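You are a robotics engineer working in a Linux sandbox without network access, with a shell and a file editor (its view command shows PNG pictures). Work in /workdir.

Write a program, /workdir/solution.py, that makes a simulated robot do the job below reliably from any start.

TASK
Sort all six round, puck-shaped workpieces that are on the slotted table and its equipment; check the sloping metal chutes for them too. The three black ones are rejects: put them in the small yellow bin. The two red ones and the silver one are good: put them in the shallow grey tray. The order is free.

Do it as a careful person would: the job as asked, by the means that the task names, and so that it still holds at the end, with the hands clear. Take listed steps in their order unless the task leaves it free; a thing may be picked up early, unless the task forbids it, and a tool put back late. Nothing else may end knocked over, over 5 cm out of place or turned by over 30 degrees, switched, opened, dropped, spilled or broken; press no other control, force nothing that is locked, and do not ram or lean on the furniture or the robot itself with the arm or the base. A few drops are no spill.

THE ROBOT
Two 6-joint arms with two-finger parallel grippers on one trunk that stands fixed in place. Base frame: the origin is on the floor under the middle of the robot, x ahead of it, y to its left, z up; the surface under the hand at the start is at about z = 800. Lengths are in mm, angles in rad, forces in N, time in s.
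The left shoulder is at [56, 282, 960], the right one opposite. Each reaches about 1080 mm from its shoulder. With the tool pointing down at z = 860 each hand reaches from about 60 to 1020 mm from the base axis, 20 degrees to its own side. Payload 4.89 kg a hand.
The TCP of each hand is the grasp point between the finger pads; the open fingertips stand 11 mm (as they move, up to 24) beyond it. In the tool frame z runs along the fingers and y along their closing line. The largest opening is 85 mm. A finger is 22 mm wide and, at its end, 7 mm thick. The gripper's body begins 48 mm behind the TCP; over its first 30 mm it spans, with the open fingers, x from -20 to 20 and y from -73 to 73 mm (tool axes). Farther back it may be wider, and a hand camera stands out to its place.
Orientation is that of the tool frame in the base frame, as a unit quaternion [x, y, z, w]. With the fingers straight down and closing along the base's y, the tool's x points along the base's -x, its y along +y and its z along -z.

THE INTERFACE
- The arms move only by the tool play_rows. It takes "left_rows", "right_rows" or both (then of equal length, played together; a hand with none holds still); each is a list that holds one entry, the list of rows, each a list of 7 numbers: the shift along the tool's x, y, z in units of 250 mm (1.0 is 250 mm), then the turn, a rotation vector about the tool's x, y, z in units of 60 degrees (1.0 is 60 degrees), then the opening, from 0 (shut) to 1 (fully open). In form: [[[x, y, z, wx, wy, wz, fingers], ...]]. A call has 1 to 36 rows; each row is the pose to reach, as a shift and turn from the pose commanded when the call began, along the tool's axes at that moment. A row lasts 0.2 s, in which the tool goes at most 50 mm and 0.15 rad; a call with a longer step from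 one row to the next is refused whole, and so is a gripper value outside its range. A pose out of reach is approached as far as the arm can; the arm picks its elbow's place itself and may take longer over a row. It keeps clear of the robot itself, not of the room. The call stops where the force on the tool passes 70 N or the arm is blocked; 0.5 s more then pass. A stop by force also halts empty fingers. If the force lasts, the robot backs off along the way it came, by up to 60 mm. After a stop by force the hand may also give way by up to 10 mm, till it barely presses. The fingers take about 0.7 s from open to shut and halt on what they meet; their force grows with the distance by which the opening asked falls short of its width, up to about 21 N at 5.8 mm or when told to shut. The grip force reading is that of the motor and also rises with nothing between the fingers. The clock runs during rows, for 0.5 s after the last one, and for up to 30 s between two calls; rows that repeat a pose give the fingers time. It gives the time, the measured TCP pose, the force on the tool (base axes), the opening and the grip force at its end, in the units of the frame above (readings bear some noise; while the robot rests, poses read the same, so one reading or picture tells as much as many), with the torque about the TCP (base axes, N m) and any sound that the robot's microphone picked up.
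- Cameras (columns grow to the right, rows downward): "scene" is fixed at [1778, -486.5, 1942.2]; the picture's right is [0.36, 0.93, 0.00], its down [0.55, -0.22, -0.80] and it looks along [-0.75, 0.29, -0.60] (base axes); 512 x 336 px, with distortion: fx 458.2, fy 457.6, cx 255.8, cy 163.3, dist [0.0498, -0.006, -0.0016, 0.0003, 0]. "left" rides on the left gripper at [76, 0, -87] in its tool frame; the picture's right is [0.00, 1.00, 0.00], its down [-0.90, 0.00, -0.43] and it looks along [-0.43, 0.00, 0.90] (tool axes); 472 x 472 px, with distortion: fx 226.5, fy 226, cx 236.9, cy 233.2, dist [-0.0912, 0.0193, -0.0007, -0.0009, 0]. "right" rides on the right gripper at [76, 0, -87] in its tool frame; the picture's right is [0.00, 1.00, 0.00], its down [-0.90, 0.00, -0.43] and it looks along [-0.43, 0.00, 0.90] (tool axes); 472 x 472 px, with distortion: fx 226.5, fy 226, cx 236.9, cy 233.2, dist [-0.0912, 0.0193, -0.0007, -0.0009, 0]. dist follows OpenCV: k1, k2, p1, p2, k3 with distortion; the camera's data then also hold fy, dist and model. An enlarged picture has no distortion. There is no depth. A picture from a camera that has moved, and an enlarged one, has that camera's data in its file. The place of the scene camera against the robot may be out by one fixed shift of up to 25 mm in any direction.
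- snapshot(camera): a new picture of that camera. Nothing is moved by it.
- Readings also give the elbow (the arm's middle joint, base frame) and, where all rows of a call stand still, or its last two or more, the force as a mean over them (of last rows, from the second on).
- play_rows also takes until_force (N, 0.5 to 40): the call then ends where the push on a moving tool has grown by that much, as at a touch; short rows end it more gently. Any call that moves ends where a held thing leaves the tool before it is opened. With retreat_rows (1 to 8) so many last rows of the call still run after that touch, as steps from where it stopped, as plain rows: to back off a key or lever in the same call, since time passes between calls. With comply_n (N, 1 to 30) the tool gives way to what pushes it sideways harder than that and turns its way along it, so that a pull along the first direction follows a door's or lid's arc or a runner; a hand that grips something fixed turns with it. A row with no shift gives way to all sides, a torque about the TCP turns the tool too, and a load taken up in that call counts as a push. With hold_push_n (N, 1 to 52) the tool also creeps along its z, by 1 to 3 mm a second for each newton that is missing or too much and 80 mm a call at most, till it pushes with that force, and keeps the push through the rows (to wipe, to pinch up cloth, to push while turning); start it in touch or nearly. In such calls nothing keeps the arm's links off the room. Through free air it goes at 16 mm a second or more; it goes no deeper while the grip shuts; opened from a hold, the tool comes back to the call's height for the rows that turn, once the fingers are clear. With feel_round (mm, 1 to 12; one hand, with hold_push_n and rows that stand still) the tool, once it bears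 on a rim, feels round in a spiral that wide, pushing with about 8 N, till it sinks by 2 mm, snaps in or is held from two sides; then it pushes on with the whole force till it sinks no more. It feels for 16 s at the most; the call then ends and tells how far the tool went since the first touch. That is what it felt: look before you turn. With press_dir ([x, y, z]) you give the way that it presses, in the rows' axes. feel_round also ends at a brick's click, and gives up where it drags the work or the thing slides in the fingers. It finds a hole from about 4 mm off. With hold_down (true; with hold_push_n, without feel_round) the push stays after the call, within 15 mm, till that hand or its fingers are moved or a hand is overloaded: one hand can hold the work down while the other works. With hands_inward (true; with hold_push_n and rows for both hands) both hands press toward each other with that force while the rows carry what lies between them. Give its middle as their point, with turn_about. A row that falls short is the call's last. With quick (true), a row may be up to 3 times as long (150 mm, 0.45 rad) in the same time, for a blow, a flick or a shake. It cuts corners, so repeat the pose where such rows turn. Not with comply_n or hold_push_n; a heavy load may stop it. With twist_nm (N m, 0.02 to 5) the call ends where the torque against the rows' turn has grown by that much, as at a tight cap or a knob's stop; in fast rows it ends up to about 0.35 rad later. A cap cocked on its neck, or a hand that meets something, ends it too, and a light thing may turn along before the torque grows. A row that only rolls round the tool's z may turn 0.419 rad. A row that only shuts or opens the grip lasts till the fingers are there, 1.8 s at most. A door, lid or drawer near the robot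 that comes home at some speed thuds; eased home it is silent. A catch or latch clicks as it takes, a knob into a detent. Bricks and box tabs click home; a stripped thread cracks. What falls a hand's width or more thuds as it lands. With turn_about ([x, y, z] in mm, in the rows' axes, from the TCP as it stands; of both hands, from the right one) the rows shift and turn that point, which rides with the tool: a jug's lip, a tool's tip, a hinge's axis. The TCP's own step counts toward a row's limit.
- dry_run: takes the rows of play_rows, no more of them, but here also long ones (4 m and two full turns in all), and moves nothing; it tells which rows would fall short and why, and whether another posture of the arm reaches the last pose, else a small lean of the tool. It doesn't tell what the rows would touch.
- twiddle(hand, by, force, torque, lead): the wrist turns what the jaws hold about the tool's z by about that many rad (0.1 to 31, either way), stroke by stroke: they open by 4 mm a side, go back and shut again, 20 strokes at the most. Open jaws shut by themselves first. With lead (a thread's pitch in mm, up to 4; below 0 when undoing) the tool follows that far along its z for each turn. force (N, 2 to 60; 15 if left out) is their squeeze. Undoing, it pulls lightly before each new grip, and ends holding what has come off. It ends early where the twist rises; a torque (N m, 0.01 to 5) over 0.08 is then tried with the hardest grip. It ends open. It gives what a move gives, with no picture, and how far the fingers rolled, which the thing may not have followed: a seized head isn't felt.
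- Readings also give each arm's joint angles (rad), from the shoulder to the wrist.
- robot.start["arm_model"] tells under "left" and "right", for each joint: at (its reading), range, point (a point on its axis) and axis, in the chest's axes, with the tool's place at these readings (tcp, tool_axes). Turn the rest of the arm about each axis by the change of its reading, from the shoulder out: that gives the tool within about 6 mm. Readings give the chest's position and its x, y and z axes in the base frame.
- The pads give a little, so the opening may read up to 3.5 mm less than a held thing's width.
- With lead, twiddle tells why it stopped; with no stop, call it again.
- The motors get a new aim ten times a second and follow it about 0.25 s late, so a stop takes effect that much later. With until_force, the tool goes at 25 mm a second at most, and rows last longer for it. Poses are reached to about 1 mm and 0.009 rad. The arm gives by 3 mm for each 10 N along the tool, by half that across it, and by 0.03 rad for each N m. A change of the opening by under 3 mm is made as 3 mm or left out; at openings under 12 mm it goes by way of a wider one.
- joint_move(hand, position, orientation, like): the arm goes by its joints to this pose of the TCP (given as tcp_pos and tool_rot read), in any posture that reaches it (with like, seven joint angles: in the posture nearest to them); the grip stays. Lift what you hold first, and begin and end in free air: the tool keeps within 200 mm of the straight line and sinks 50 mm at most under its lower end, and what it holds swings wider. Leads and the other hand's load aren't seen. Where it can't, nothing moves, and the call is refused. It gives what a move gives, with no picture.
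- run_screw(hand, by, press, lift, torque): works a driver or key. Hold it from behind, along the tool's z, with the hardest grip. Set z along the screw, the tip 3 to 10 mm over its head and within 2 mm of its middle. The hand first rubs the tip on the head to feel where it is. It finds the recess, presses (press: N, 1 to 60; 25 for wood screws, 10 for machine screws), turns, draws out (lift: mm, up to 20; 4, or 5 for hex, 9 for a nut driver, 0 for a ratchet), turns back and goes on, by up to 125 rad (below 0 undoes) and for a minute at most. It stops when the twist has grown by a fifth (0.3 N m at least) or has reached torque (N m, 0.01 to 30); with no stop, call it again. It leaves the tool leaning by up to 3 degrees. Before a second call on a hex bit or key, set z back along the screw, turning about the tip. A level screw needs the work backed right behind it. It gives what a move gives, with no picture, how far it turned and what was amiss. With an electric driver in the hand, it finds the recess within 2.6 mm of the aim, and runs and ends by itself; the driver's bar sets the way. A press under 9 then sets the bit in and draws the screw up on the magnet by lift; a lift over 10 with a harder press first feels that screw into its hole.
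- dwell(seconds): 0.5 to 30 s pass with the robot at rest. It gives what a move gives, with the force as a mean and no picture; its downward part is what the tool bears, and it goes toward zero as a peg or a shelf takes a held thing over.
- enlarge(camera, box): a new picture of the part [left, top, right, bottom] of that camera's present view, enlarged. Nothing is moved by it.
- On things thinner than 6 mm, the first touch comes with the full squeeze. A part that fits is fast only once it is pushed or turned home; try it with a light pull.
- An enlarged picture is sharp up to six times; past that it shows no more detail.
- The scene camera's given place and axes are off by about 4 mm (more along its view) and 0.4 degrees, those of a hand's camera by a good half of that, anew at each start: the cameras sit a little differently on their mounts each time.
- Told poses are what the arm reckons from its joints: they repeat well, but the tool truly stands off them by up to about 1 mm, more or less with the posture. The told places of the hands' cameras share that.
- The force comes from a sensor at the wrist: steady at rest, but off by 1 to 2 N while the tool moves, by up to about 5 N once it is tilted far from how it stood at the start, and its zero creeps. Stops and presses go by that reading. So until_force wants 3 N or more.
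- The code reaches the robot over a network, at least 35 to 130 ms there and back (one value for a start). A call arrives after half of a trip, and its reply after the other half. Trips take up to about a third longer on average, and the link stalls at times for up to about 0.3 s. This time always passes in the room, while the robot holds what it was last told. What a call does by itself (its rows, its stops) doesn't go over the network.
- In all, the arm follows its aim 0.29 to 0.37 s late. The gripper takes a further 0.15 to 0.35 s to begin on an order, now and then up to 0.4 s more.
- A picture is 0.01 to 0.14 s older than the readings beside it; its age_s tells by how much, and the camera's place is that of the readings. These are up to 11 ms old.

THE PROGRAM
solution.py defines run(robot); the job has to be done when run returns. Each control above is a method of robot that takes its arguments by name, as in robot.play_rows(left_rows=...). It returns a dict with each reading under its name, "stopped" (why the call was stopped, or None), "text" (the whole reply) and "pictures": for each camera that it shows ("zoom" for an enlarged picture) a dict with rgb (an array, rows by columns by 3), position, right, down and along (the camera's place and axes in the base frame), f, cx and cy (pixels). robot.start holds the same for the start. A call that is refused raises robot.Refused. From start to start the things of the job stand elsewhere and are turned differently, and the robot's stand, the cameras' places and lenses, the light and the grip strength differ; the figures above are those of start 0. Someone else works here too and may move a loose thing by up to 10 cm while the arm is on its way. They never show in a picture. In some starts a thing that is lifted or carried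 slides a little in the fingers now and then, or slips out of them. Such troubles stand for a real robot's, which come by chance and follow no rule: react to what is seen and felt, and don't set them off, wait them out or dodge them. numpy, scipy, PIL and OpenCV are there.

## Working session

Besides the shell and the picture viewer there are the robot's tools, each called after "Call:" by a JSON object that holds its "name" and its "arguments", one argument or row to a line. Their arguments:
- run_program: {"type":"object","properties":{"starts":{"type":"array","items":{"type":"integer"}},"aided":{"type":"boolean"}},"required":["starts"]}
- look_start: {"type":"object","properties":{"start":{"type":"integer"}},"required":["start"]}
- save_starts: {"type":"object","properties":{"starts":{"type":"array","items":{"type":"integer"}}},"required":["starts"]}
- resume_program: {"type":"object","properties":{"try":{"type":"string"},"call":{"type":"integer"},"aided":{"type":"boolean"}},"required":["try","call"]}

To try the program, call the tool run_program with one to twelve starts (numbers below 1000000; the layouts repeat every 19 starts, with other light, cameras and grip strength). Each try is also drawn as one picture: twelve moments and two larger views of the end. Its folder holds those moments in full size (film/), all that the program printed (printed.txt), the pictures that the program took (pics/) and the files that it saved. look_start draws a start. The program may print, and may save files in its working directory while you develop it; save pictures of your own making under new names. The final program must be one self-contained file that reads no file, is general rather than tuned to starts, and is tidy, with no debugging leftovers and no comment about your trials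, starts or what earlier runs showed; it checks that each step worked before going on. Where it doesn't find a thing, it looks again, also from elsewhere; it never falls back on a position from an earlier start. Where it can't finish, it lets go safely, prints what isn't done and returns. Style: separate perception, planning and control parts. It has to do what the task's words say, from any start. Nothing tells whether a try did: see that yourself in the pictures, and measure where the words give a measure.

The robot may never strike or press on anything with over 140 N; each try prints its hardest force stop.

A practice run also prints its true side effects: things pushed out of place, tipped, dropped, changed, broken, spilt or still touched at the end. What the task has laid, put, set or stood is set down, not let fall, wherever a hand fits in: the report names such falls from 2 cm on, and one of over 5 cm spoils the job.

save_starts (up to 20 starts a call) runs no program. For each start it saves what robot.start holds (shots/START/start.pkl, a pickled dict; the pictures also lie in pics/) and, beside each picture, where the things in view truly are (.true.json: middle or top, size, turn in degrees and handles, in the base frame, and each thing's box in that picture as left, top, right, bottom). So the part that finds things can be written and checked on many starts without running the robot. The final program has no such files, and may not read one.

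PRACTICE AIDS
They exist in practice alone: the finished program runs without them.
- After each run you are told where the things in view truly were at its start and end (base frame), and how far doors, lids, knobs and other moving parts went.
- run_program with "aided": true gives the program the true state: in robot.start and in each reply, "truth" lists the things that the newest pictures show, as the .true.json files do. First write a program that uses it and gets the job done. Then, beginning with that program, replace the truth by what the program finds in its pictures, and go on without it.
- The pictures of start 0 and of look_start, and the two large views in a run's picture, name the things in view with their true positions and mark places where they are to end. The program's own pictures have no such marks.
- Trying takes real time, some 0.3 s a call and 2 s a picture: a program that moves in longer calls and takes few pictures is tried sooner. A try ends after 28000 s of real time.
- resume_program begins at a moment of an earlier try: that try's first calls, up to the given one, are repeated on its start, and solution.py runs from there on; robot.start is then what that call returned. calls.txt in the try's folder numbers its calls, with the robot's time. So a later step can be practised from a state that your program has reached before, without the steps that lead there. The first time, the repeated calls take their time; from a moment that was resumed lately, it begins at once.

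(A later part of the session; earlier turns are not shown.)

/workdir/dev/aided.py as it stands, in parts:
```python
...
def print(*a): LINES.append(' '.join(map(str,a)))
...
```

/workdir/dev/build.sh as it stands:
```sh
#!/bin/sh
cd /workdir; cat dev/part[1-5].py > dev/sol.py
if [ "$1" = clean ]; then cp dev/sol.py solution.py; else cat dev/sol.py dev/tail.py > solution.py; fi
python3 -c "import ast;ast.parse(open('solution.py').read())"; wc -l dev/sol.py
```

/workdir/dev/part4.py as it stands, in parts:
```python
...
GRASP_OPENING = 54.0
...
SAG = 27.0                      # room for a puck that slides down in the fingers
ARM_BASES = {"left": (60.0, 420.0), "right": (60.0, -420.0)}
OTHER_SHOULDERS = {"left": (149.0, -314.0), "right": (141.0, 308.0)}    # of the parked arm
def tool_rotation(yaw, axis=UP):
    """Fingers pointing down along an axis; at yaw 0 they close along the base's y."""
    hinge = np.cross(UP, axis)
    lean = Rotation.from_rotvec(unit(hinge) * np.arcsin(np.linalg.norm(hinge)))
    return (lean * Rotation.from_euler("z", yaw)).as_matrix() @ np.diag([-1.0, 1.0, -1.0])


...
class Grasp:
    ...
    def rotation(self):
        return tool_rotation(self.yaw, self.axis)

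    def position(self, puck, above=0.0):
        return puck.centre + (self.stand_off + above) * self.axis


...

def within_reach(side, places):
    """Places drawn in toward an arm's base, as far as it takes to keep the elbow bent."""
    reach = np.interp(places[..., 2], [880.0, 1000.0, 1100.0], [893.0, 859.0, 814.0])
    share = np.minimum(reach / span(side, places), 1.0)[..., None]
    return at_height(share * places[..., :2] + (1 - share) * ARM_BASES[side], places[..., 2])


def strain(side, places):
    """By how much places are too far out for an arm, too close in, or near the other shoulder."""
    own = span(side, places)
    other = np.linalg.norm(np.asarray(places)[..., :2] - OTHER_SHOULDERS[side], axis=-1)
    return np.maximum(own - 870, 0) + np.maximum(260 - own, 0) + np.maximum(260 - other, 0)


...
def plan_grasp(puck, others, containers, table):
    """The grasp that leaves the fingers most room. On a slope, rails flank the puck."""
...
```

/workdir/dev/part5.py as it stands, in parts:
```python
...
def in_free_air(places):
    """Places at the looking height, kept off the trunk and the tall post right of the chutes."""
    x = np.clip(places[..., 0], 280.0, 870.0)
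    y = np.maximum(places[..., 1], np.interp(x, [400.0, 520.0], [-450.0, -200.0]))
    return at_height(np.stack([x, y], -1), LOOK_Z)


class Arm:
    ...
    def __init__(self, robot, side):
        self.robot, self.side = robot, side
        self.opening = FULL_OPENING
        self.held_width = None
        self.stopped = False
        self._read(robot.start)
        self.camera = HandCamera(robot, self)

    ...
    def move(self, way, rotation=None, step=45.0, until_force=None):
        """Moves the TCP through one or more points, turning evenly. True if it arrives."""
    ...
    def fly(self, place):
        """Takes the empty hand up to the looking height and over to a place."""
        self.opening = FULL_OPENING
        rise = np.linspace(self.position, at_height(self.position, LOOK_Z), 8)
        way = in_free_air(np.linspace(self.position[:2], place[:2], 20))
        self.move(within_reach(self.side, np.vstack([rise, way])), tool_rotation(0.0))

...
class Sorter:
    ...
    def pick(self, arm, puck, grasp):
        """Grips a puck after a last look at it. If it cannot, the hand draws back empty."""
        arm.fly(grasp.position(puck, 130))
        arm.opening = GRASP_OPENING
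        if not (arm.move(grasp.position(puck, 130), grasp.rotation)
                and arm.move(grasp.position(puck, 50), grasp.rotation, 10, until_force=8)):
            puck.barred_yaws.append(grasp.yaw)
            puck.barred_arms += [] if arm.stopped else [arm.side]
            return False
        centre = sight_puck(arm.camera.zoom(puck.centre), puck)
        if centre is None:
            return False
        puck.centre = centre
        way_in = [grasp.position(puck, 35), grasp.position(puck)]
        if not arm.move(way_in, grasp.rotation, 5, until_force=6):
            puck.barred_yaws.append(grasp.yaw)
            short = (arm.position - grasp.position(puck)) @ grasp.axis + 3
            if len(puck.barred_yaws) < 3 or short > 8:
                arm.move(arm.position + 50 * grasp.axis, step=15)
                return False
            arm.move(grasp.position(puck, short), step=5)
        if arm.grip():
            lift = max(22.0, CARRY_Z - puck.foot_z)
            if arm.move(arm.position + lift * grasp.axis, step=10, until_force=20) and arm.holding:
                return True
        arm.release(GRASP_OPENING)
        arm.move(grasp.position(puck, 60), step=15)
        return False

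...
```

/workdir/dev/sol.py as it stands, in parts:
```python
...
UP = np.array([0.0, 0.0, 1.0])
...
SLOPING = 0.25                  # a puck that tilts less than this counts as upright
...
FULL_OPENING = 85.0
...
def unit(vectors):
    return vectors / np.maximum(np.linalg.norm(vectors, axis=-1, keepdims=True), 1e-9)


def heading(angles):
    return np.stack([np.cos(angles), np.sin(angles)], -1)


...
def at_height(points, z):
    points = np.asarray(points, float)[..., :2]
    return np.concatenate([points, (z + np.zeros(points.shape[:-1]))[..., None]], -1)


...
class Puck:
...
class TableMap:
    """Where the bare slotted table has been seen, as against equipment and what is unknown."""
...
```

Call:
{"name": "run_program", "arguments": {
  "starts": [40,50,29,33,34,35]
}}

```text
start 40: the simulator could not run this start; take another

start 50: the program ran to its end; ended at 298 s after 147 calls; force stops 0; side effects: none; picture: runs/014_start50/film.png
truly, at the start (base frame, mm): black workpiece middle [442.0, 7.0, 811.0], turned -104.0 degrees; yellow reject tray middle [314.0, -208.0, 820.0], turned -34.0 degrees; black workpiece middle [822.0, -231.0, 843.0], turned -90.0 degrees; black workpiece middle [822.0, -273.0, 852.0], turned -90.0 degrees; red workpiece middle [445.0, 202.0, 812.0], turned -161.0 degrees; grey stock tray top [298.0, 250.0, 803.0], turned -90.0 degrees; red workpiece middle [449.0, -199.0, 812.0], turned 103.0 degrees; silver workpiece middle [312.0, 67.0, 812.0], turned -14.0 degrees; near arm upper link middle [615.0, -397.0, 957.0], turned to 0.0 degrees (shut -12.0, open 40.0); near arm forearm middle [558.0, -387.0, 950.0], turned to 48.0 degrees (shut -30.0, open 60.0); near arm turret middle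 [626.0, -384.0, 871.0], turned to 0.0 degrees (shut -110.0, open 12.0); near arm wrist middle [488.0, -387.0, 866.0], turned to 2.0 degrees (shut -60.0, open 70.0); steel pallet three middle [550.0, 110.0, 810.0], turned -90.0 degrees; steel pallet two middle [550.0, 358.0, 810.0], turned -90.0 degrees; near arm right jaw middle [450.0, -369.0, 818.0], slid to -0.0 (shut -4.0, open 17.0); near arm left jaw middle [450.0, -405.0, 818.0], slid to -0.0 (shut -4.0, open 17.0)
truly, at the end (base frame, mm): black workpiece middle [288.0, -222.0, 815.0], turned -47.0 degrees; yellow reject tray middle [314.0, -208.0, 820.0], turned -34.0 degrees; black workpiece middle [317.0, -182.0, 815.0], turned 55.0 degrees; black workpiece middle [337.0, -226.0, 815.0], turned -123.0 degrees; red workpiece middle [297.0, 248.0, 816.0], turned -161.0 degrees; grey stock tray top [298.0, 250.0, 803.0], turned -90.0 degrees; red workpiece middle [298.0, 185.0, 816.0], turned 103.0 degrees; silver workpiece middle [299.0, 313.0, 816.0], turned -14.0 degrees; near arm forearm middle [558.0, -387.0, 950.0], turned to 48.0 degrees (shut -30.0, open 60.0); near arm wrist middle [488.0, -387.0, 866.0], turned to 2.0 degrees (shut -60.0, open 70.0); near arm left jaw middle [450.0, -405.0, 818.0], slid to -0.0 (shut -4.0, open 17.0); near arm right jaw middle [450.0, -369.0, 818.0], slid to -0.0 (shut -4.0, open 17.0); near arm upper link middle [615.0, -397.0, 957.0], turned to 0.0 degrees (shut -12.0, open 40.0); steel pallet two middle [550.0, 358.0, 810.0], turned -90.0 degrees; red air valve middle [415.0, -419.0, 751.0], turned to 0.0 degrees (shut 0.0, open 90.0); near arm turret middle [626.0, -384.0, 871.0], turned to 0.0 degrees (shut -110.0, open 12.0)
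truly, parts that move: near arm upper link turns from -12 (shut) to 40 (open) degrees: 0 at the start, 0 to 0 on the way, 0 at the end; near arm forearm turns from -30 (shut) to 60 (open) degrees: 48 at the start, 48 to 48 on the way, 48 at the end; near arm turret turns from -110 (shut) to 12 (open) degrees: 0 at the start, 0 to 0 on the way, 0 at the end; near arm wrist turns from -60 (shut) to 70 (open) degrees: 2 at the start, 2 to 2 on the way, 2 at the end; near arm right jaw slides from -4 (shut) to 17 (open) mm: -0 at the start, -0 to -0 on the way, -0 at the end; near arm left jaw slides from -4 (shut) to 17 (open) mm: -0 at the start, -0 to -0 on the way, -0 at the end; red air valve turns from 0 (shut) to 90 (open) degrees: 0 at the start, 0 to 0 on the way, 0 at the end; far arm upper link turns from -12 (shut) to 40 (open) degrees: 0 at the start, 0 to 0 on the way, 0 at the end
All six workpieces are sorted.
calls 147 pics 44 cpu 33 surveys 3 inspects 6 picks 6 lost 0 aside 0 short 0 slips 0

start 29: the simulator could not run this start; take another

start 33: the simulator could not run this start; take another

start 34: the program ran to its end; ended at 294 s after 145 calls; force stops 0; side effects: none; picture: runs/014_start34/film.png
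truly, at the start (base frame, mm): black workpiece middle [236.0, -33.0, 811.0], turned -138.0 degrees; yellow reject tray middle [401.0, -187.0, 820.0], turned -155.0 degrees; black workpiece middle [822.0, -231.0, 843.0], turned -90.0 degrees; black workpiece middle [822.0, -273.0, 852.0], turned -90.0 degrees; red workpiece middle [458.0, 212.0, 812.0], turned 17.0 degrees; grey stock tray top [340.0, 313.0, 803.0], turned -90.0 degrees; red workpiece middle [374.0, 119.0, 812.0], turned 44.0 degrees; silver workpiece middle [460.0, -30.0, 812.0], turned 60.0 degrees; near arm upper link middle [615.0, -397.0, 957.0], turned to 0.0 degrees (shut -12.0, open 40.0); near arm forearm middle [558.0, -387.0, 950.0], turned to 48.0 degrees (shut -30.0, open 60.0); near arm turret middle [626.0, -384.0, 871.0], turned to 0.0 degrees (shut -110.0, open 12.0); near arm wrist middle [488.0, -387.0, 866.0], turned to 2.0 degrees (shut -60.0, open 70.0); steel pallet three middle [550.0, 110.0, 810.0], turned -90.0 degrees; near arm right jaw middle [450.0, -369.0, 818.0], slid to -0.0 (shut -4.0, open 17.0); near arm left jaw middle [450.0, -405.0, 818.0], slid to -0.0 (shut -4.0, open 17.0); steel pallet two middle [550.0, 358.0, 810.0], turned -90.0 degrees
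truly, at the end (base frame, mm): black workpiece middle [399.0, -214.0, 815.0], turned 157.0 degrees; yellow reject tray middle [401.0, -187.0, 820.0], turned -155.0 degrees; black workpiece middle [379.0, -171.0, 815.0], turned -67.0 degrees; black workpiece middle [428.0, -173.0, 815.0], turned -65.0 degrees; red workpiece middle [342.0, 248.0, 816.0], turned 20.0 degrees; grey stock tray top [340.0, 313.0, 803.0], turned -90.0 degrees; red workpiece middle [343.0, 376.0, 816.0], turned 44.0 degrees; silver workpiece middle [343.0, 312.0, 816.0], turned 60.0 degrees; near arm forearm middle [558.0, -387.0, 950.0], turned to 48.0 degrees (shut -30.0, open 60.0); near arm wrist middle [488.0, -387.0, 866.0], turned to 2.0 degrees (shut -60.0, open 70.0); near arm left jaw middle [450.0, -405.0, 818.0], slid to -0.0 (shut -4.0, open 17.0); near arm right jaw middle [450.0, -369.0, 818.0], slid to -0.0 (shut -4.0, open 17.0); near arm upper link middle [615.0, -397.0, 957.0], turned to 0.0 degrees (shut -12.0, open 40.0); steel pallet two middle [550.0, 358.0, 810.0], turned -90.0 degrees; red air valve middle [415.0, -419.0, 751.0], turned to 0.0 degrees (shut 0.0, open 90.0); grey stock tray middle [340.0, 313.0, 811.0], turned -90.0 degrees
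truly, parts that move: near arm upper link turns from -12 (shut) to 40 (open) degrees: 0 at the start, 0 to 0 on the way, 0 at the end; near arm forearm turns from -30 (shut) to 60 (open) degrees: 48 at the start, 48 to 48 on the way, 48 at the end; near arm turret turns from -110 (shut) to 12 (open) degrees: 0 at the start, 0 to 0 on the way, 0 at the end; near arm wrist turns from -60 (shut) to 70 (open) degrees: 2 at the start, 2 to 2 on the way, 2 at the end; near arm right jaw slides from -4 (shut) to 17 (open) mm: -0 at the start, -0 to -0 on the way, -0 at the end; near arm left jaw slides from -4 (shut) to 17 (open) mm: -0 at the start, -0 to -0 on the way, -0 at the end; red air valve turns from 0 (shut) to 90 (open) degrees: 0 at the start, 0 to 0 on the way, 0 at the end; far arm upper link turns from -12 (shut) to 40 (open) degrees: 0 at the start, 0 to 0 on the way, 0 at the end
All six workpieces are sorted.
calls 145 pics 44 cpu 35 surveys 3 inspects 6 picks 6 lost 0 aside 0 short 0 slips 0

start 35: the program ran to its end; ended at 319 s after 163 calls; force stops 0; side effects: none; picture: runs/014_start35/film.png
truly, at the start (base frame, mm): black workpiece middle [343.0, 283.0, 811.0], turned -97.0 degrees; yellow reject tray middle [410.0, -87.0, 820.0], turned 55.0 degrees; black workpiece middle [872.0, -181.0, 843.0], turned -90.0 degrees; black workpiece middle [872.0, -223.0, 852.0], turned -90.0 degrees; red workpiece middle [414.0, 67.0, 812.0], turned 0.0 degrees; grey stock tray top [390.0, 466.0, 803.0], turned -90.0 degrees; red workpiece middle [470.0, 145.0, 812.0], turned -165.0 degrees; silver workpiece middle [328.0, 128.0, 812.0], turned -46.0 degrees; near arm forearm middle [608.0, -337.0, 950.0], turned to 48.0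 degrees (shut -30.0, open 60.0); near arm upper link middle [665.0, -347.0, 957.0], turned to 0.0 degrees (shut -12.0, open 40.0); near arm wrist middle [538.0, -337.0, 866.0], turned to 2.0 degrees (shut -60.0, open 70.0); near arm turret middle [676.0, -334.0, 871.0], turned to 0.0 degrees (shut -110.0, open 12.0); steel pallet two middle [600.0, 408.0, 810.0], turned -90.0 degrees; near arm right jaw middle [500.0, -319.0, 818.0], slid to -0.0 (shut -4.0, open 17.0); near arm left jaw middle [500.0, -355.0, 818.0], slid to -0.0 (shut -4.0, open 17.0); grey stock tray middle [390.0, 466.0, 811.0], turned -90.0 degrees
truly, at the end (base frame, mm): black workpiece middle [384.0, -86.0, 815.0], turned -107.0 degrees; yellow reject tray middle [410.0, -87.0, 820.0], turned 55.0 degrees; black workpiece middle [425.0, -115.0, 815.0], turned -36.0 degrees; black workpiece middle [427.0, -63.0, 815.0], turned -34.0 degrees; red workpiece middle [392.0, 467.0, 816.0], turned 0.0 degrees; grey stock tray top [390.0, 466.0, 803.0], turned -90.0 degrees; red workpiece middle [391.0, 532.0, 816.0], turned -165.0 degrees; silver workpiece middle [392.0, 403.0, 816.0], turned -46.0 degrees; grey stock tray middle [390.0, 466.0, 811.0], turned -90.0 degrees; near arm wrist middle [538.0, -337.0, 866.0], turned to 2.0 degrees (shut -60.0, open 70.0); steel pallet two middle [600.0, 408.0, 810.0], turned -90.0 degrees; near arm left jaw middle [500.0, -355.0, 818.0], slid to -0.0 (shut -4.0, open 17.0); near arm forearm middle [608.0, -337.0, 950.0], turned to 48.0 degrees (shut -30.0, open 60.0); near arm right jaw middle [500.0, -319.0, 818.0], slid to -0.0 (shut -4.0, open 17.0); red air valve middle [465.0, -369.0, 751.0], turned to 0.0 degrees (shut 0.0, open 90.0); near arm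 upper link middle [665.0, -347.0, 957.0], turned to 0.0 degrees (shut -12.0, open 40.0)
truly, parts that move: near arm forearm turns from -30 (shut) to 60 (open) degrees: 48 at the start, 48 to 48 on the way, 48 at the end; near arm upper link turns from -12 (shut) to 40 (open) degrees: 0 at the start, 0 to 0 on the way, 0 at the end; near arm wrist turns from -60 (shut) to 70 (open) degrees: 2 at the start, 2 to 2 on the way, 2 at the end; near arm turret turns from -110 (shut) to 12 (open) degrees: 0 at the start, 0 to 0 on the way, 0 at the end; near arm right jaw slides from -4 (shut) to 17 (open) mm: -0 at the start, -0 to -0 on the way, -0 at the end; near arm left jaw slides from -4 (shut) to 17 (open) mm: -0 at the start, -0 to -0 on the way, -0 at the end; red air valve turns from 0 (shut) to 90 (open) degrees: 0 at the start, 0 to 0 on the way, 0 at the end; far arm upper link turns from -12 (shut) to 40 (open) degrees: 0 at the start, 0 to 0 on the way, 0 at the end
All six workpieces are sorted.
calls 163 pics 48 cpu 46 surveys 3 inspects 9 picks 9 lost 0 aside 0 short 7 slips 0
```

```bash
cd /workdir; ls -la --time-style=full-iso runs | tail -12; ls runs/014_start40 runs/014_start29 runs/014_start33 runs/013_start31 2>&1 | head -30; grep -v '^      #' runs/014_start35/lines.txt | cut -c1-170 | grep -n -B4 -A3 'SHORT' | head -90
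```

```text
drwxr-xr-x  4 agent agent 4096 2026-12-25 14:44:31.649524865 +0000 009_start5
drwxr-xr-x  4 agent agent 4096 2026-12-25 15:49:57.273524865 +0000 010_start8
drwxr-xr-x  4 agent agent 4096 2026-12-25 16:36:43.717524865 +0000 011_start13
drwxr-xr-x  4 agent agent 4096 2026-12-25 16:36:49.193524865 +0000 011_start24
drwxr-xr-x  4 agent agent 4096 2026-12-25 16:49:55.289524865 +0000 011_start37
drwxr-xr-x  4 agent agent 4096 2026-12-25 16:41:44.021524865 +0000 011_start6
drwxr-xr-x  3 agent agent 4096 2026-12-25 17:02:32.473524865 +0000 012_start37
drwxr-xr-x  4 agent agent 4096 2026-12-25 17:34:25.761524865 +0000 013_start28
drwxr-xr-x  4 agent agent 4096 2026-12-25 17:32:14.001524865 +0000 013_start56
drwxr-xr-x  4 agent agent 4096 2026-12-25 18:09:34.645524865 +0000 014_start34
drwxr-xr-x  4 agent agent 4096 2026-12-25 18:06:09.233524865 +0000 014_start35
drwxr-xr-x  4 agent agent 4096 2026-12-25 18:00:56.969524865 +0000 014_start50
ls: cannot access 'runs/014_start40': No such file or directory
ls: cannot access 'runs/014_start29': No such file or directory
ls: cannot access 'runs/014_start33': No such file or directory
ls: cannot access 'runs/013_start31': No such file or directory
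147-     is_puck <black [872.0, -223.0, 852.8] t30 s0.54> con 0.81 plain 0.04 True
148-   identify_pucks [v36, v37] [871.2, -222.7, 855.0] = [<black [872.0, -223.0, 852.8] t30 s0.54>]
149-   plan_grasp  = <yaw 4>
150->> pick  right <black [872.0, -223.0, 852.8] t30 s0.49> <yaw 4>
151:      SHORT of [869.0, -148.8, 981.0]
152-   pick  = False
153->> transfer  <black [872.0, -223.0, 852.8] t30 s0.49>
154->> inspect  right [872.0, -223.0, 852.8]
--
158-     is_puck <black [872.4, -223.0, 852.3] t30 s0.52> con 0.79 plain 0.04 True
159-   identify_pucks [v38, v39] [872.0, -223.0, 852.8] = [<black [872.4, -223.0, 852.3] t30 s0.52>]
160-   plan_grasp  = <yaw -52>
161->> pick  right <black [872.4, -223.0, 852.3] t30 s0.49> <yaw -52>
162:      SHORT of [869.9, -150.0, 981.2]
163-   pick  = False
164->> transfer  <black [872.4, -223.0, 852.3] t30 s0.49>
165:      SHORT of [300.0, -450.0, 1100.0]
166->> inspect  left [872.4, -223.0, 852.3]
167:      SHORT of [754.7, -4.3, 1100.0]
168:      SHORT of [704.1, -77.7, 1100.0]
169-   puck_leads  = [<black [887.8, -235.3, 831.0] t0 s0.48>, <black [864.2, -203.5, 864.5] t0 s0.43>]
170-     is_puck <black [871.7, -221.0, 852.0] t30 s0.60> con 0.84 plain 0.05 True
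171-     is_puck <black [881.7, -227.6, 844.2] t43 s0.38> con 0.77 plain 0.05 False
--
175-     is_puck <black [871.8, -221.1, 851.8] t30 s0.60> con 0.84 plain 0.05 True
176-   identify_pucks [v40, v41] [872.4, -223.0, 852.3] = [<black [871.7, -221.0, 852.0] t30 s0.60>]
177-   plan_grasp  = <yaw 60>
178->> pick  left <black [871.7, -221.0, 852.0] t30 s0.49> <yaw 60>
179:      SHORT of [726.9, -46.7, 1100.0]
180:      SHORT of [870.9, -146.8, 980.3]
181-   pick  = False
182->> transfer  <black [871.7, -221.0, 852.0] t30 s0.49>
183->> inspect  right [871.7, -221.0, 852.0]
```

```bash
cd /workdir && awk '/>> pick  right <black \[872.0, -223/{f=1} f' runs/014_start35/lines.txt | grep -v 'is_puck\|puck_leads' | cut -c1-170 | head -90
```

```text
>> pick  right <black [872.0, -223.0, 852.8] t30 s0.49> <yaw 4>
      #122 t239.2 r n4 [831.8, -161.1, 1099.6] w85.2 F[0.4, 0.7, -0.6] 
      #123 t240.9 r n7 [862.3, -150.7, 996.0] w54.2 F[0.9, -0.3, 0.1] 
      SHORT of [869.0, -148.8, 981.0]
   pick  = False
>> transfer  <black [872.0, -223.0, 852.8] t30 s0.49>
>> inspect  right [872.0, -223.0, 852.8]
      #124 t242.7 r n6 [844.1, -204.7, 1100.5] w85.2 F[0.1, -0.1, 0.1] 
      #126 t244.6 r n5 [806.3, -95.0, 1099.2] w85.2 F[-0.2, -0.2, -0.3] 
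   identify_pucks [v38, v39] [872.0, -223.0, 852.8] = [<black [872.4, -223.0, 852.3] t30 s0.52>]
   plan_grasp  = <yaw -52>
>> pick  right <black [872.4, -223.0, 852.3] t30 s0.49> <yaw -52>
      #128 t248.9 r n4 [832.3, -162.0, 1100.4] w85.2 F[0.4, 0.1, 0.1] 
      #129 t251.6 r n10 [867.2, -151.1, 987.5] w54.2 F[1.0, -0.8, -0.3] 
      SHORT of [869.9, -150.0, 981.2]
   pick  = False
>> transfer  <black [872.4, -223.0, 852.3] t30 s0.49>
      #130 t253.1 r n20 [861.6, -153.6, 1018.7] w85.2 F[0.6, -0.5, -0.6] 
      SHORT of [300.0, -450.0, 1100.0]
>> inspect  left [872.4, -223.0, 852.3]
      #131 t256.9 l n17 [762.6, 9.2, 1100.5] w85.2 F[-0.2, 0.2, 0.6] 
      SHORT of [754.7, -4.3, 1100.0]
      #133 t257.9 l n5 [762.9, 9.7, 1100.3] w85.2 F[-0.4, -0.2, 0.5] 
      SHORT of [704.1, -77.7, 1100.0]
   identify_pucks [v40, v41] [872.4, -223.0, 852.3] = [<black [871.7, -221.0, 852.0] t30 s0.60>]
   plan_grasp  = <yaw 60>
>> pick  left <black [871.7, -221.0, 852.0] t30 s0.49> <yaw 60>
      #135 t262.5 l n4 [762.9, 9.7, 1100.3] w85.2 F[-0.4, 0.0, 0.2] 
      SHORT of [726.9, -46.7, 1100.0]
      #136 t264.0 l n11 [762.7, 8.7, 1099.1] w54.2 F[-0.2, 0.1, 0.3] 
      SHORT of [870.9, -146.8, 980.3]
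   pick  = False
>> transfer  <black [871.7, -221.0, 852.0] t30 s0.49>
      #137 t267.9 l n16 [449.8, 539.7, 1100.7] w85.2 F[0.0, 0.0, 0.1] 
>> inspect  right [871.7, -221.0, 852.0]
      #138 t270.6 r n10 [844.9, -204.4, 1099.9] w85.2 F[0.4, -0.1, 0.2] 
      #140 t272.4 r n5 [805.9, -94.0, 1099.7] w85.2 F[0.0, 0.1, -0.2] 
   identify_pucks [v42, v43] [871.7, -221.0, 852.0] = [<black [872.4, -223.0, 852.5] t30 s0.58>]
   plan_grasp  = <yaw 0>
>> pick  right <black [872.4, -223.0, 852.5] t30 s0.49> <yaw 0>
      #142 t276.3 r n4 [832.0, -162.7, 1100.6] w85.2 F[-0.7, -0.3, 0.3] 
      #143 t278.3 r n6 [867.1, -150.5, 980.3] w54.2 F[0.7, 0.0, -0.1] 
      #144 t282.1 r n8 [872.5, -187.6, 912.5] w54.2 F[1.0, -1.2, -0.4] 
   sight_puck v44 <black [872.4, -223.0, 852.5] t30 s0.49> = [873.1, -223.6, 852.5]
      #146 t285.3 r n11 [872.4, -214.9, 868.8] w54.2 F[1.4, -0.5, -0.5] 
      #147 t287.4 r n1 [872.6, -215.0, 868.3] w40.0 F[1.1, -0.5, -0.2] 
      #148 t288.9 r n3 [871.4, -204.3, 887.2] w40.0 F[1.0, 0.0, -0.3] 
   pick  = True
   plan_berth  = [[427.4, -63.4], 0.97]
>> carry  right <black [873.1, -223.6, 852.5] t30 s0.49> <yaw 0> [427.4, -63.4] 0.97
      #149 t293.5 r n10 [869.1, -109.6, 887.6] w40.0 F[0.0, -0.1, -1.0] 
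      #150 t298.4 r n21 [426.6, -62.4, 895.2] w40.0 F[0.5, 0.0, -0.6] 
   carry  = True
>> set_down  right <black [873.1, -223.6, 852.5] t30 s0.49> <yaw 0> 804.00
      #151 t301.0 r n5 [427.2, -62.0, 848.4] w40.0 F[-0.1, 0.7, -0.2] 
      #152 t303.4 r n13 [427.2, -62.2, 833.9] w40.0 F[0.4, 0.5, 1.0] STOP stopped in row 9 (right hand): the force on the tool changed
      #153 t304.7 r n1 [427.2, -62.2, 834.0] w47.7 F[0.5, 0.8, 0.3] 
      #154 t306.8 r n7 [426.0, -62.4, 895.3] w47.7 F[-0.2, 0.1, -0.3] 
   set_down  = True
>> check  <yellow bin [410.7, -85.9, 55.5]> right
      #155 t309.5 r n10 [461.0, -86.3, 1099.6] w85.2 F[1.3, 0.2, -0.4] 
   is_container v45 <yellow bin [409.9, -87.1, 55.7]> [409.9, -87.1, 1.0] = True
   sight_puck v45 <black [384.9, -85.0, 815.0] t0 s0.74> = [384.0, -86.1, 815.0]
   sight_puck v45 <black [426.1, -113.5, 815.0] t0 s0.50> = [425.2, -114.6, 815.0]
   sight_puck v45 <black [426.6, -62.4, 815.0] t0 s0.49> = [426.5, -63.6, 815.0]
   check  = True
>> check  <yellow bin [409.9, -87.1, 55.7]>
      #157 t311.1 r n3 [459.8, -87.2, 1099.5] w85.2 F[1.3, 0.2, -0.7] 
   is_container v46 <yellow bin [410.0, -87.0, 55.6]> [410.0, -87.0, 1.0] = True
   sight_puck v46 <black [384.0, -86.1, 815.0] t0 s0.74> = [384.0, -86.1, 815.0]
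   sight_puck v46 <black [425.2, -114.6, 815.0] t0 s0.50> = [425.2, -114.5, 815.0]
   sight_puck v46 <black [426.5, -63.6, 815.0] t0 s0.49> = [426.6, -63.5, 815.0]
   check  = True
>> check  <grey tray [390.7, 467.0, 90.1]>
      #159 t314.4 r n11 [300.6, -449.2, 1098.9] w85.2 F[0.4, 0.5, 0.5] 
      #160 t315.9 l n4 [440.9, 467.1, 1100.5] w85.2 F[-0.5, 0.1, 0.2] 
   is_container v47 <grey tray [390.6, 467.2, 90.2]> [390.6, 467.2, 1.6] = True
   sight_puck v47 <red [391.7, 532.9, 815.5] t0 s0.80> = [391.3, 533.0, 815.5]
   sight_puck v47 <red [392.3, 468.0, 815.5] t0 s0.79> = [392.2, 468.0, 815.5]
   sight_puck v47 <silver [392.8, 403.2, 815.5] t0 s0.55> = [392.7, 403.2, 815.5]
   check  = True
      #162 t317.7 l n4 [450.4, 540.4, 1099.8] w85.2 F[0.0, 0.0, 0.0] 
      #163 t319.0 r n3 [300.5, -450.7, 1100.1] w85.2 F[-0.5, 0.6, 0.1] 
```

```bash
cd /workdir && ls runs | tr '\n' ' '; echo; for r in runs/*_start3 runs/*_start17 runs/*_start7 runs/*_start13; do echo == $r; [ -f $r/lines.txt ] && awk '/>> pick.* t(2[0-9]|3[0-9]) /{f=14} f>0{print; f--}' $r/lines.txt | grep -v 'is_puck\|puck_leads' | cut -c1-150 | head -14; done
```

```text
002_start0 003_start0 004_start0 005_start1 005_start3 005_start4 006_start11 006_start12 006_start13 006_start17 006_start21 006_start5 006_start7 007_start0 008_start0 009_start0 009_start5 010_start8 011_start13 011_start24 011_start37 011_start6 012_start37 013_start28 013_start56 014_start34 014_start35 014_start50 
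== runs/005_start3
== runs/006_start17
== runs/006_start7
== runs/006_start13
== runs/011_start13
>> pick  right <black [823.0, -172.8, 852.0] t29 s0.54> <yaw 4>
      #122 t266.5 r n3 [819.4, -102.9, 1100.4] w85.2 F[-0.2, 0.4, -0.2] 
      #123 t268.4 r n6 [819.7, -101.2, 982.6] w54.4 F[-0.1, -0.5, 1.3] 
      #124 t272.5 r n9 [821.2, -139.7, 911.3] w54.4 F[-0.4, -0.8, 1.4] 
   sight_puck v38 <black [823.0, -172.8, 852.0] t29 s0.54> = [822.7, -172.4, 852.0]
      #126 t275.5 r n10 [822.3, -164.6, 868.2] w54.4 F[0.3, 0.0, 1.1] 
      #127 t277.8 r n1 [822.3, -164.6, 868.3] w40.0 F[0.4, 0.1, 1.0] 
      #128 t279.4 r n3 [821.9, -152.8, 887.4] w40.0 F[0.2, -0.3, 0.7] 
   pick  = True
   plan_berth  = [[423.7, -71.8], 1.04]
>> carry  right <black [822.7, -172.4, 852.0] t29 s0.54> <yaw 4> [423.7, -71.8] 1.04
      #129 t284.4 r n11 [819.9, -51.1, 888.2] w40.0 F[-0.3, -0.2, -0.2] 
      #130 t288.7 r n18 [423.3, -72.6, 895.3] w40.0 F[0.2, 0.3, -0.4] 
```

```bash
cd /workdir && for r in runs/005_start3 runs/006_start17; do echo == $r; ls $r; grep -n -i 'pick\|grasp\|short\|t3[0-9]\|t2[0-9]' $r/printed.txt | cut -c1-170 | tail -14; done; sed -n 1,3p runs/006_start17/calls.txt | cut -c1-300
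```

```text
== runs/005_start3
calls.txt
film
film.png
log.pkl
pics
printed.txt
solution.py
== runs/006_start17
calls.txt
film
film.png
lines.txt
log.pkl
pics
printed.txt
solution.py
1 1.7 s play_rows
2 3.5 s play_rows
3 3.6 s snapshot
```

```bash
cd /workdir && grep -n -i '872\|871\|873' runs/006_start17/lines.txt | cut -c1-170 | tail -32; tail -5 runs/005_start3/printed.txt | cut -c1-200
```

```text
3:   snap 0 survey [('black ', (479.0, 120.0, 811.0), 0, None), ('black ', (872.0, -131.0, 843.0), 0, None), ('black ', (872.0, -173.0, 852.0), 30, None), ('grey s', (390
17:right -> [ 872.  -131.   911.2] at [ 872.  -130.6  912. ] w 60.5 F [-0.2, -0.4, 0.2] t 14.9 []
20:right -> [ 872.  -131.   861.2] at [ 872.  -131.6  861. ] w 59.9 F [-0.3, -0.2, 0.2] t 18.0 []
22:right -> [ 872.  -131.   883.2] at [ 871.9 -130.7  882.8] w 40.0 F [-0.6, 0.3, -0.5] t 21.6 []
23:   snap 12 lifted [('black ', (872.0, -129.0, 865.0), 0, None)]
24:right -> [872.   19.  882.2] at [870.7  -4.6 881.8] w 40.0 F [-0.4, 0.0, -0.2] t 24.8 []
42:right -> [ 872.  -138.4  911.9] at [ 872.1 -139.3  911.3] w 60.5 F [1.0, -1.4, 0.0] t 49.1 []
45:right -> [ 872.  -163.4  868.6] at [ 872.4 -163.2  868.6] w 60.5 F [0.6, -1.4, 0.1] t 52.2 []
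47:right -> [ 872.  -152.4  887.7] at [ 872.  -152.1  887.2] w 40.0 F [0.6, -1.3, -0.3] t 55.8 []
48:   snap 21 lifted [('black ', (872.0, -162.0, 870.0), 29, None)]
49:right -> [872.  -23.  883.2] at [872.2 -22.6 883.5] w 40.0 F [-0.4, 0.1, -0.4] t 57.7 []
50:   snap 22 lane [('black ', (872.0, -23.0, 864.0), 1, None)]
left grip 47 46.8 0.2 F [-0.6, 0.4, -0.1] t 170.6
left -> [390.  446.  875.2] at [389.6 446.2 874.7] w 46.8 F [0.1, 0.3, -0.8] t 171.9 []
left -> [390. 441. 980.] at [389.6 441.5 980.5] w 85.2 F [-0.4, 0.1, -0.2] t 173.2 []
   snap 57 placed [('silver', (391.0, 447.0, 816.0), 0, None)]
left -> [ 380  420 1120] at [ 380.3  419.5 1119.9] w 85.2 F [0.0, 0.6, -0.3] t 176.4 []
```

```bash
cd /workdir && python3 - <<'E'
def rep(p,a,b):
    s=open(p).read(); assert s.count(a)==1,(p,a); open(p,'w').write(s.replace(a,b))
s=open('dev/part4.py').read()
old=s[s.index('def within_reach('):s.index('def strain(')]
rep('dev/part4.py',old,'''def within_reach(side, places, axis=UP):
    """Places for a hand that leans along an axis, drawn in so far that the elbow stays bent."""
    links, wrist_ahead, wrist_aside, hand = 805.0, 100.0, 133.0, 242.0
    wrists = places + hand * axis - at_height(ARM_BASES[side], SHOULDER_Z)
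    reach = np.hypot(np.sqrt(links ** 2 - wrists[..., 2] ** 2) + wrist_ahead, wrist_aside)
    excess = np.maximum(np.linalg.norm(wrists[..., :2], axis=-1) - reach, 0.0)
    return places - excess[..., None] * unit(at_height(wrists, 0.0))


''')
rep('dev/part4.py','''ARM_BASES = {''','''SHOULDER_Z = 960.0
ARM_BASES = {''')
rep('dev/part5.py','''        self.opening = FULL_OPENING
        rise = np''','''        if self.rotation[2, 2] > -np.cos(SLOPING):
            self.move(within_reach(self.side, self.position + 30 * UP), tool_rotation(0.0))
        self.opening = FULL_OPENING
        rise = np''')
rep('dev/part5.py','''        arm.fly(grasp.position(puck, 130))
        arm.opening = GRASP_OPENING
        if not (arm.move(grasp.position(puck, 130), grasp.rotation)
                and arm.move(grasp.position(puck, 50), grasp.rotation, 10, until_force=8)):
''','''        high, low = (within_reach(arm.side, grasp.position(puck, above), grasp.axis)
                     for above in (130, 50))
        arm.fly(high)
        arm.opening = GRASP_OPENING
        if not (arm.move(high, grasp.rotation)
                and arm.move(low, grasp.rotation, 10, until_force=8)):
''')
E
sh dev/build.sh; python3 - <<'E'
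import sys; sys.path.insert(0,'dev')
from sol import *
def ext(side,p,a):
    W=p+242*a-at_height(ARM_BASES[side],960); d=np.linalg.norm(W[:2]); rho=np.sqrt(d*d-133**2)
    az=np.arctan2(W[1],W[0])+(np.arcsin(133/d) if side=='left' else -np.arcsin(133/d))
    ae,az_=unit(np.array([a[:2]@heading(az),a[2]]))
    return np.hypot(rho-100*az_,W[2]+100*ae)
for y in (-173,-223):
  a=np.array([0,.5,.866]); pk=Puck('black',np.array([872.,y,852]),a)
  g=plan_grasp(pk,[],[],TableMap())
  hi,lo=(within_reach('right',g.position(pk,d),a) for d in (130,50))
  top=within_reach('right',in_free_air(hi)); print(top.round(),hi.round(),lo.round(),g.position(pk,50).round())
  print([round(ext('right',top+(hi-top)*t,unit(UP+(a-UP)*t))) for t in np.linspace(0,1,6)], [round(ext('right',p,a)) for p in (lo,g.position(pk,35),g.position(pk,22),g.position(pk),g.position(pk,60))])
E
```

```text
1179 dev/sol.py
[ 824. -123. 1100.] [ 834. -119.  980.] [ 865. -142.  911.] [ 872. -139.  911.]
[805, 805, 806, 807, 809, 813] [810, 811, 806, 798, 822]
[ 838. -163. 1100.] [ 854. -158.  980.] [ 872. -189.  911.] [ 872. -189.  911.]
[805, 805, 805, 806, 808, 811] [796, 790, 785, 777, 800]
```

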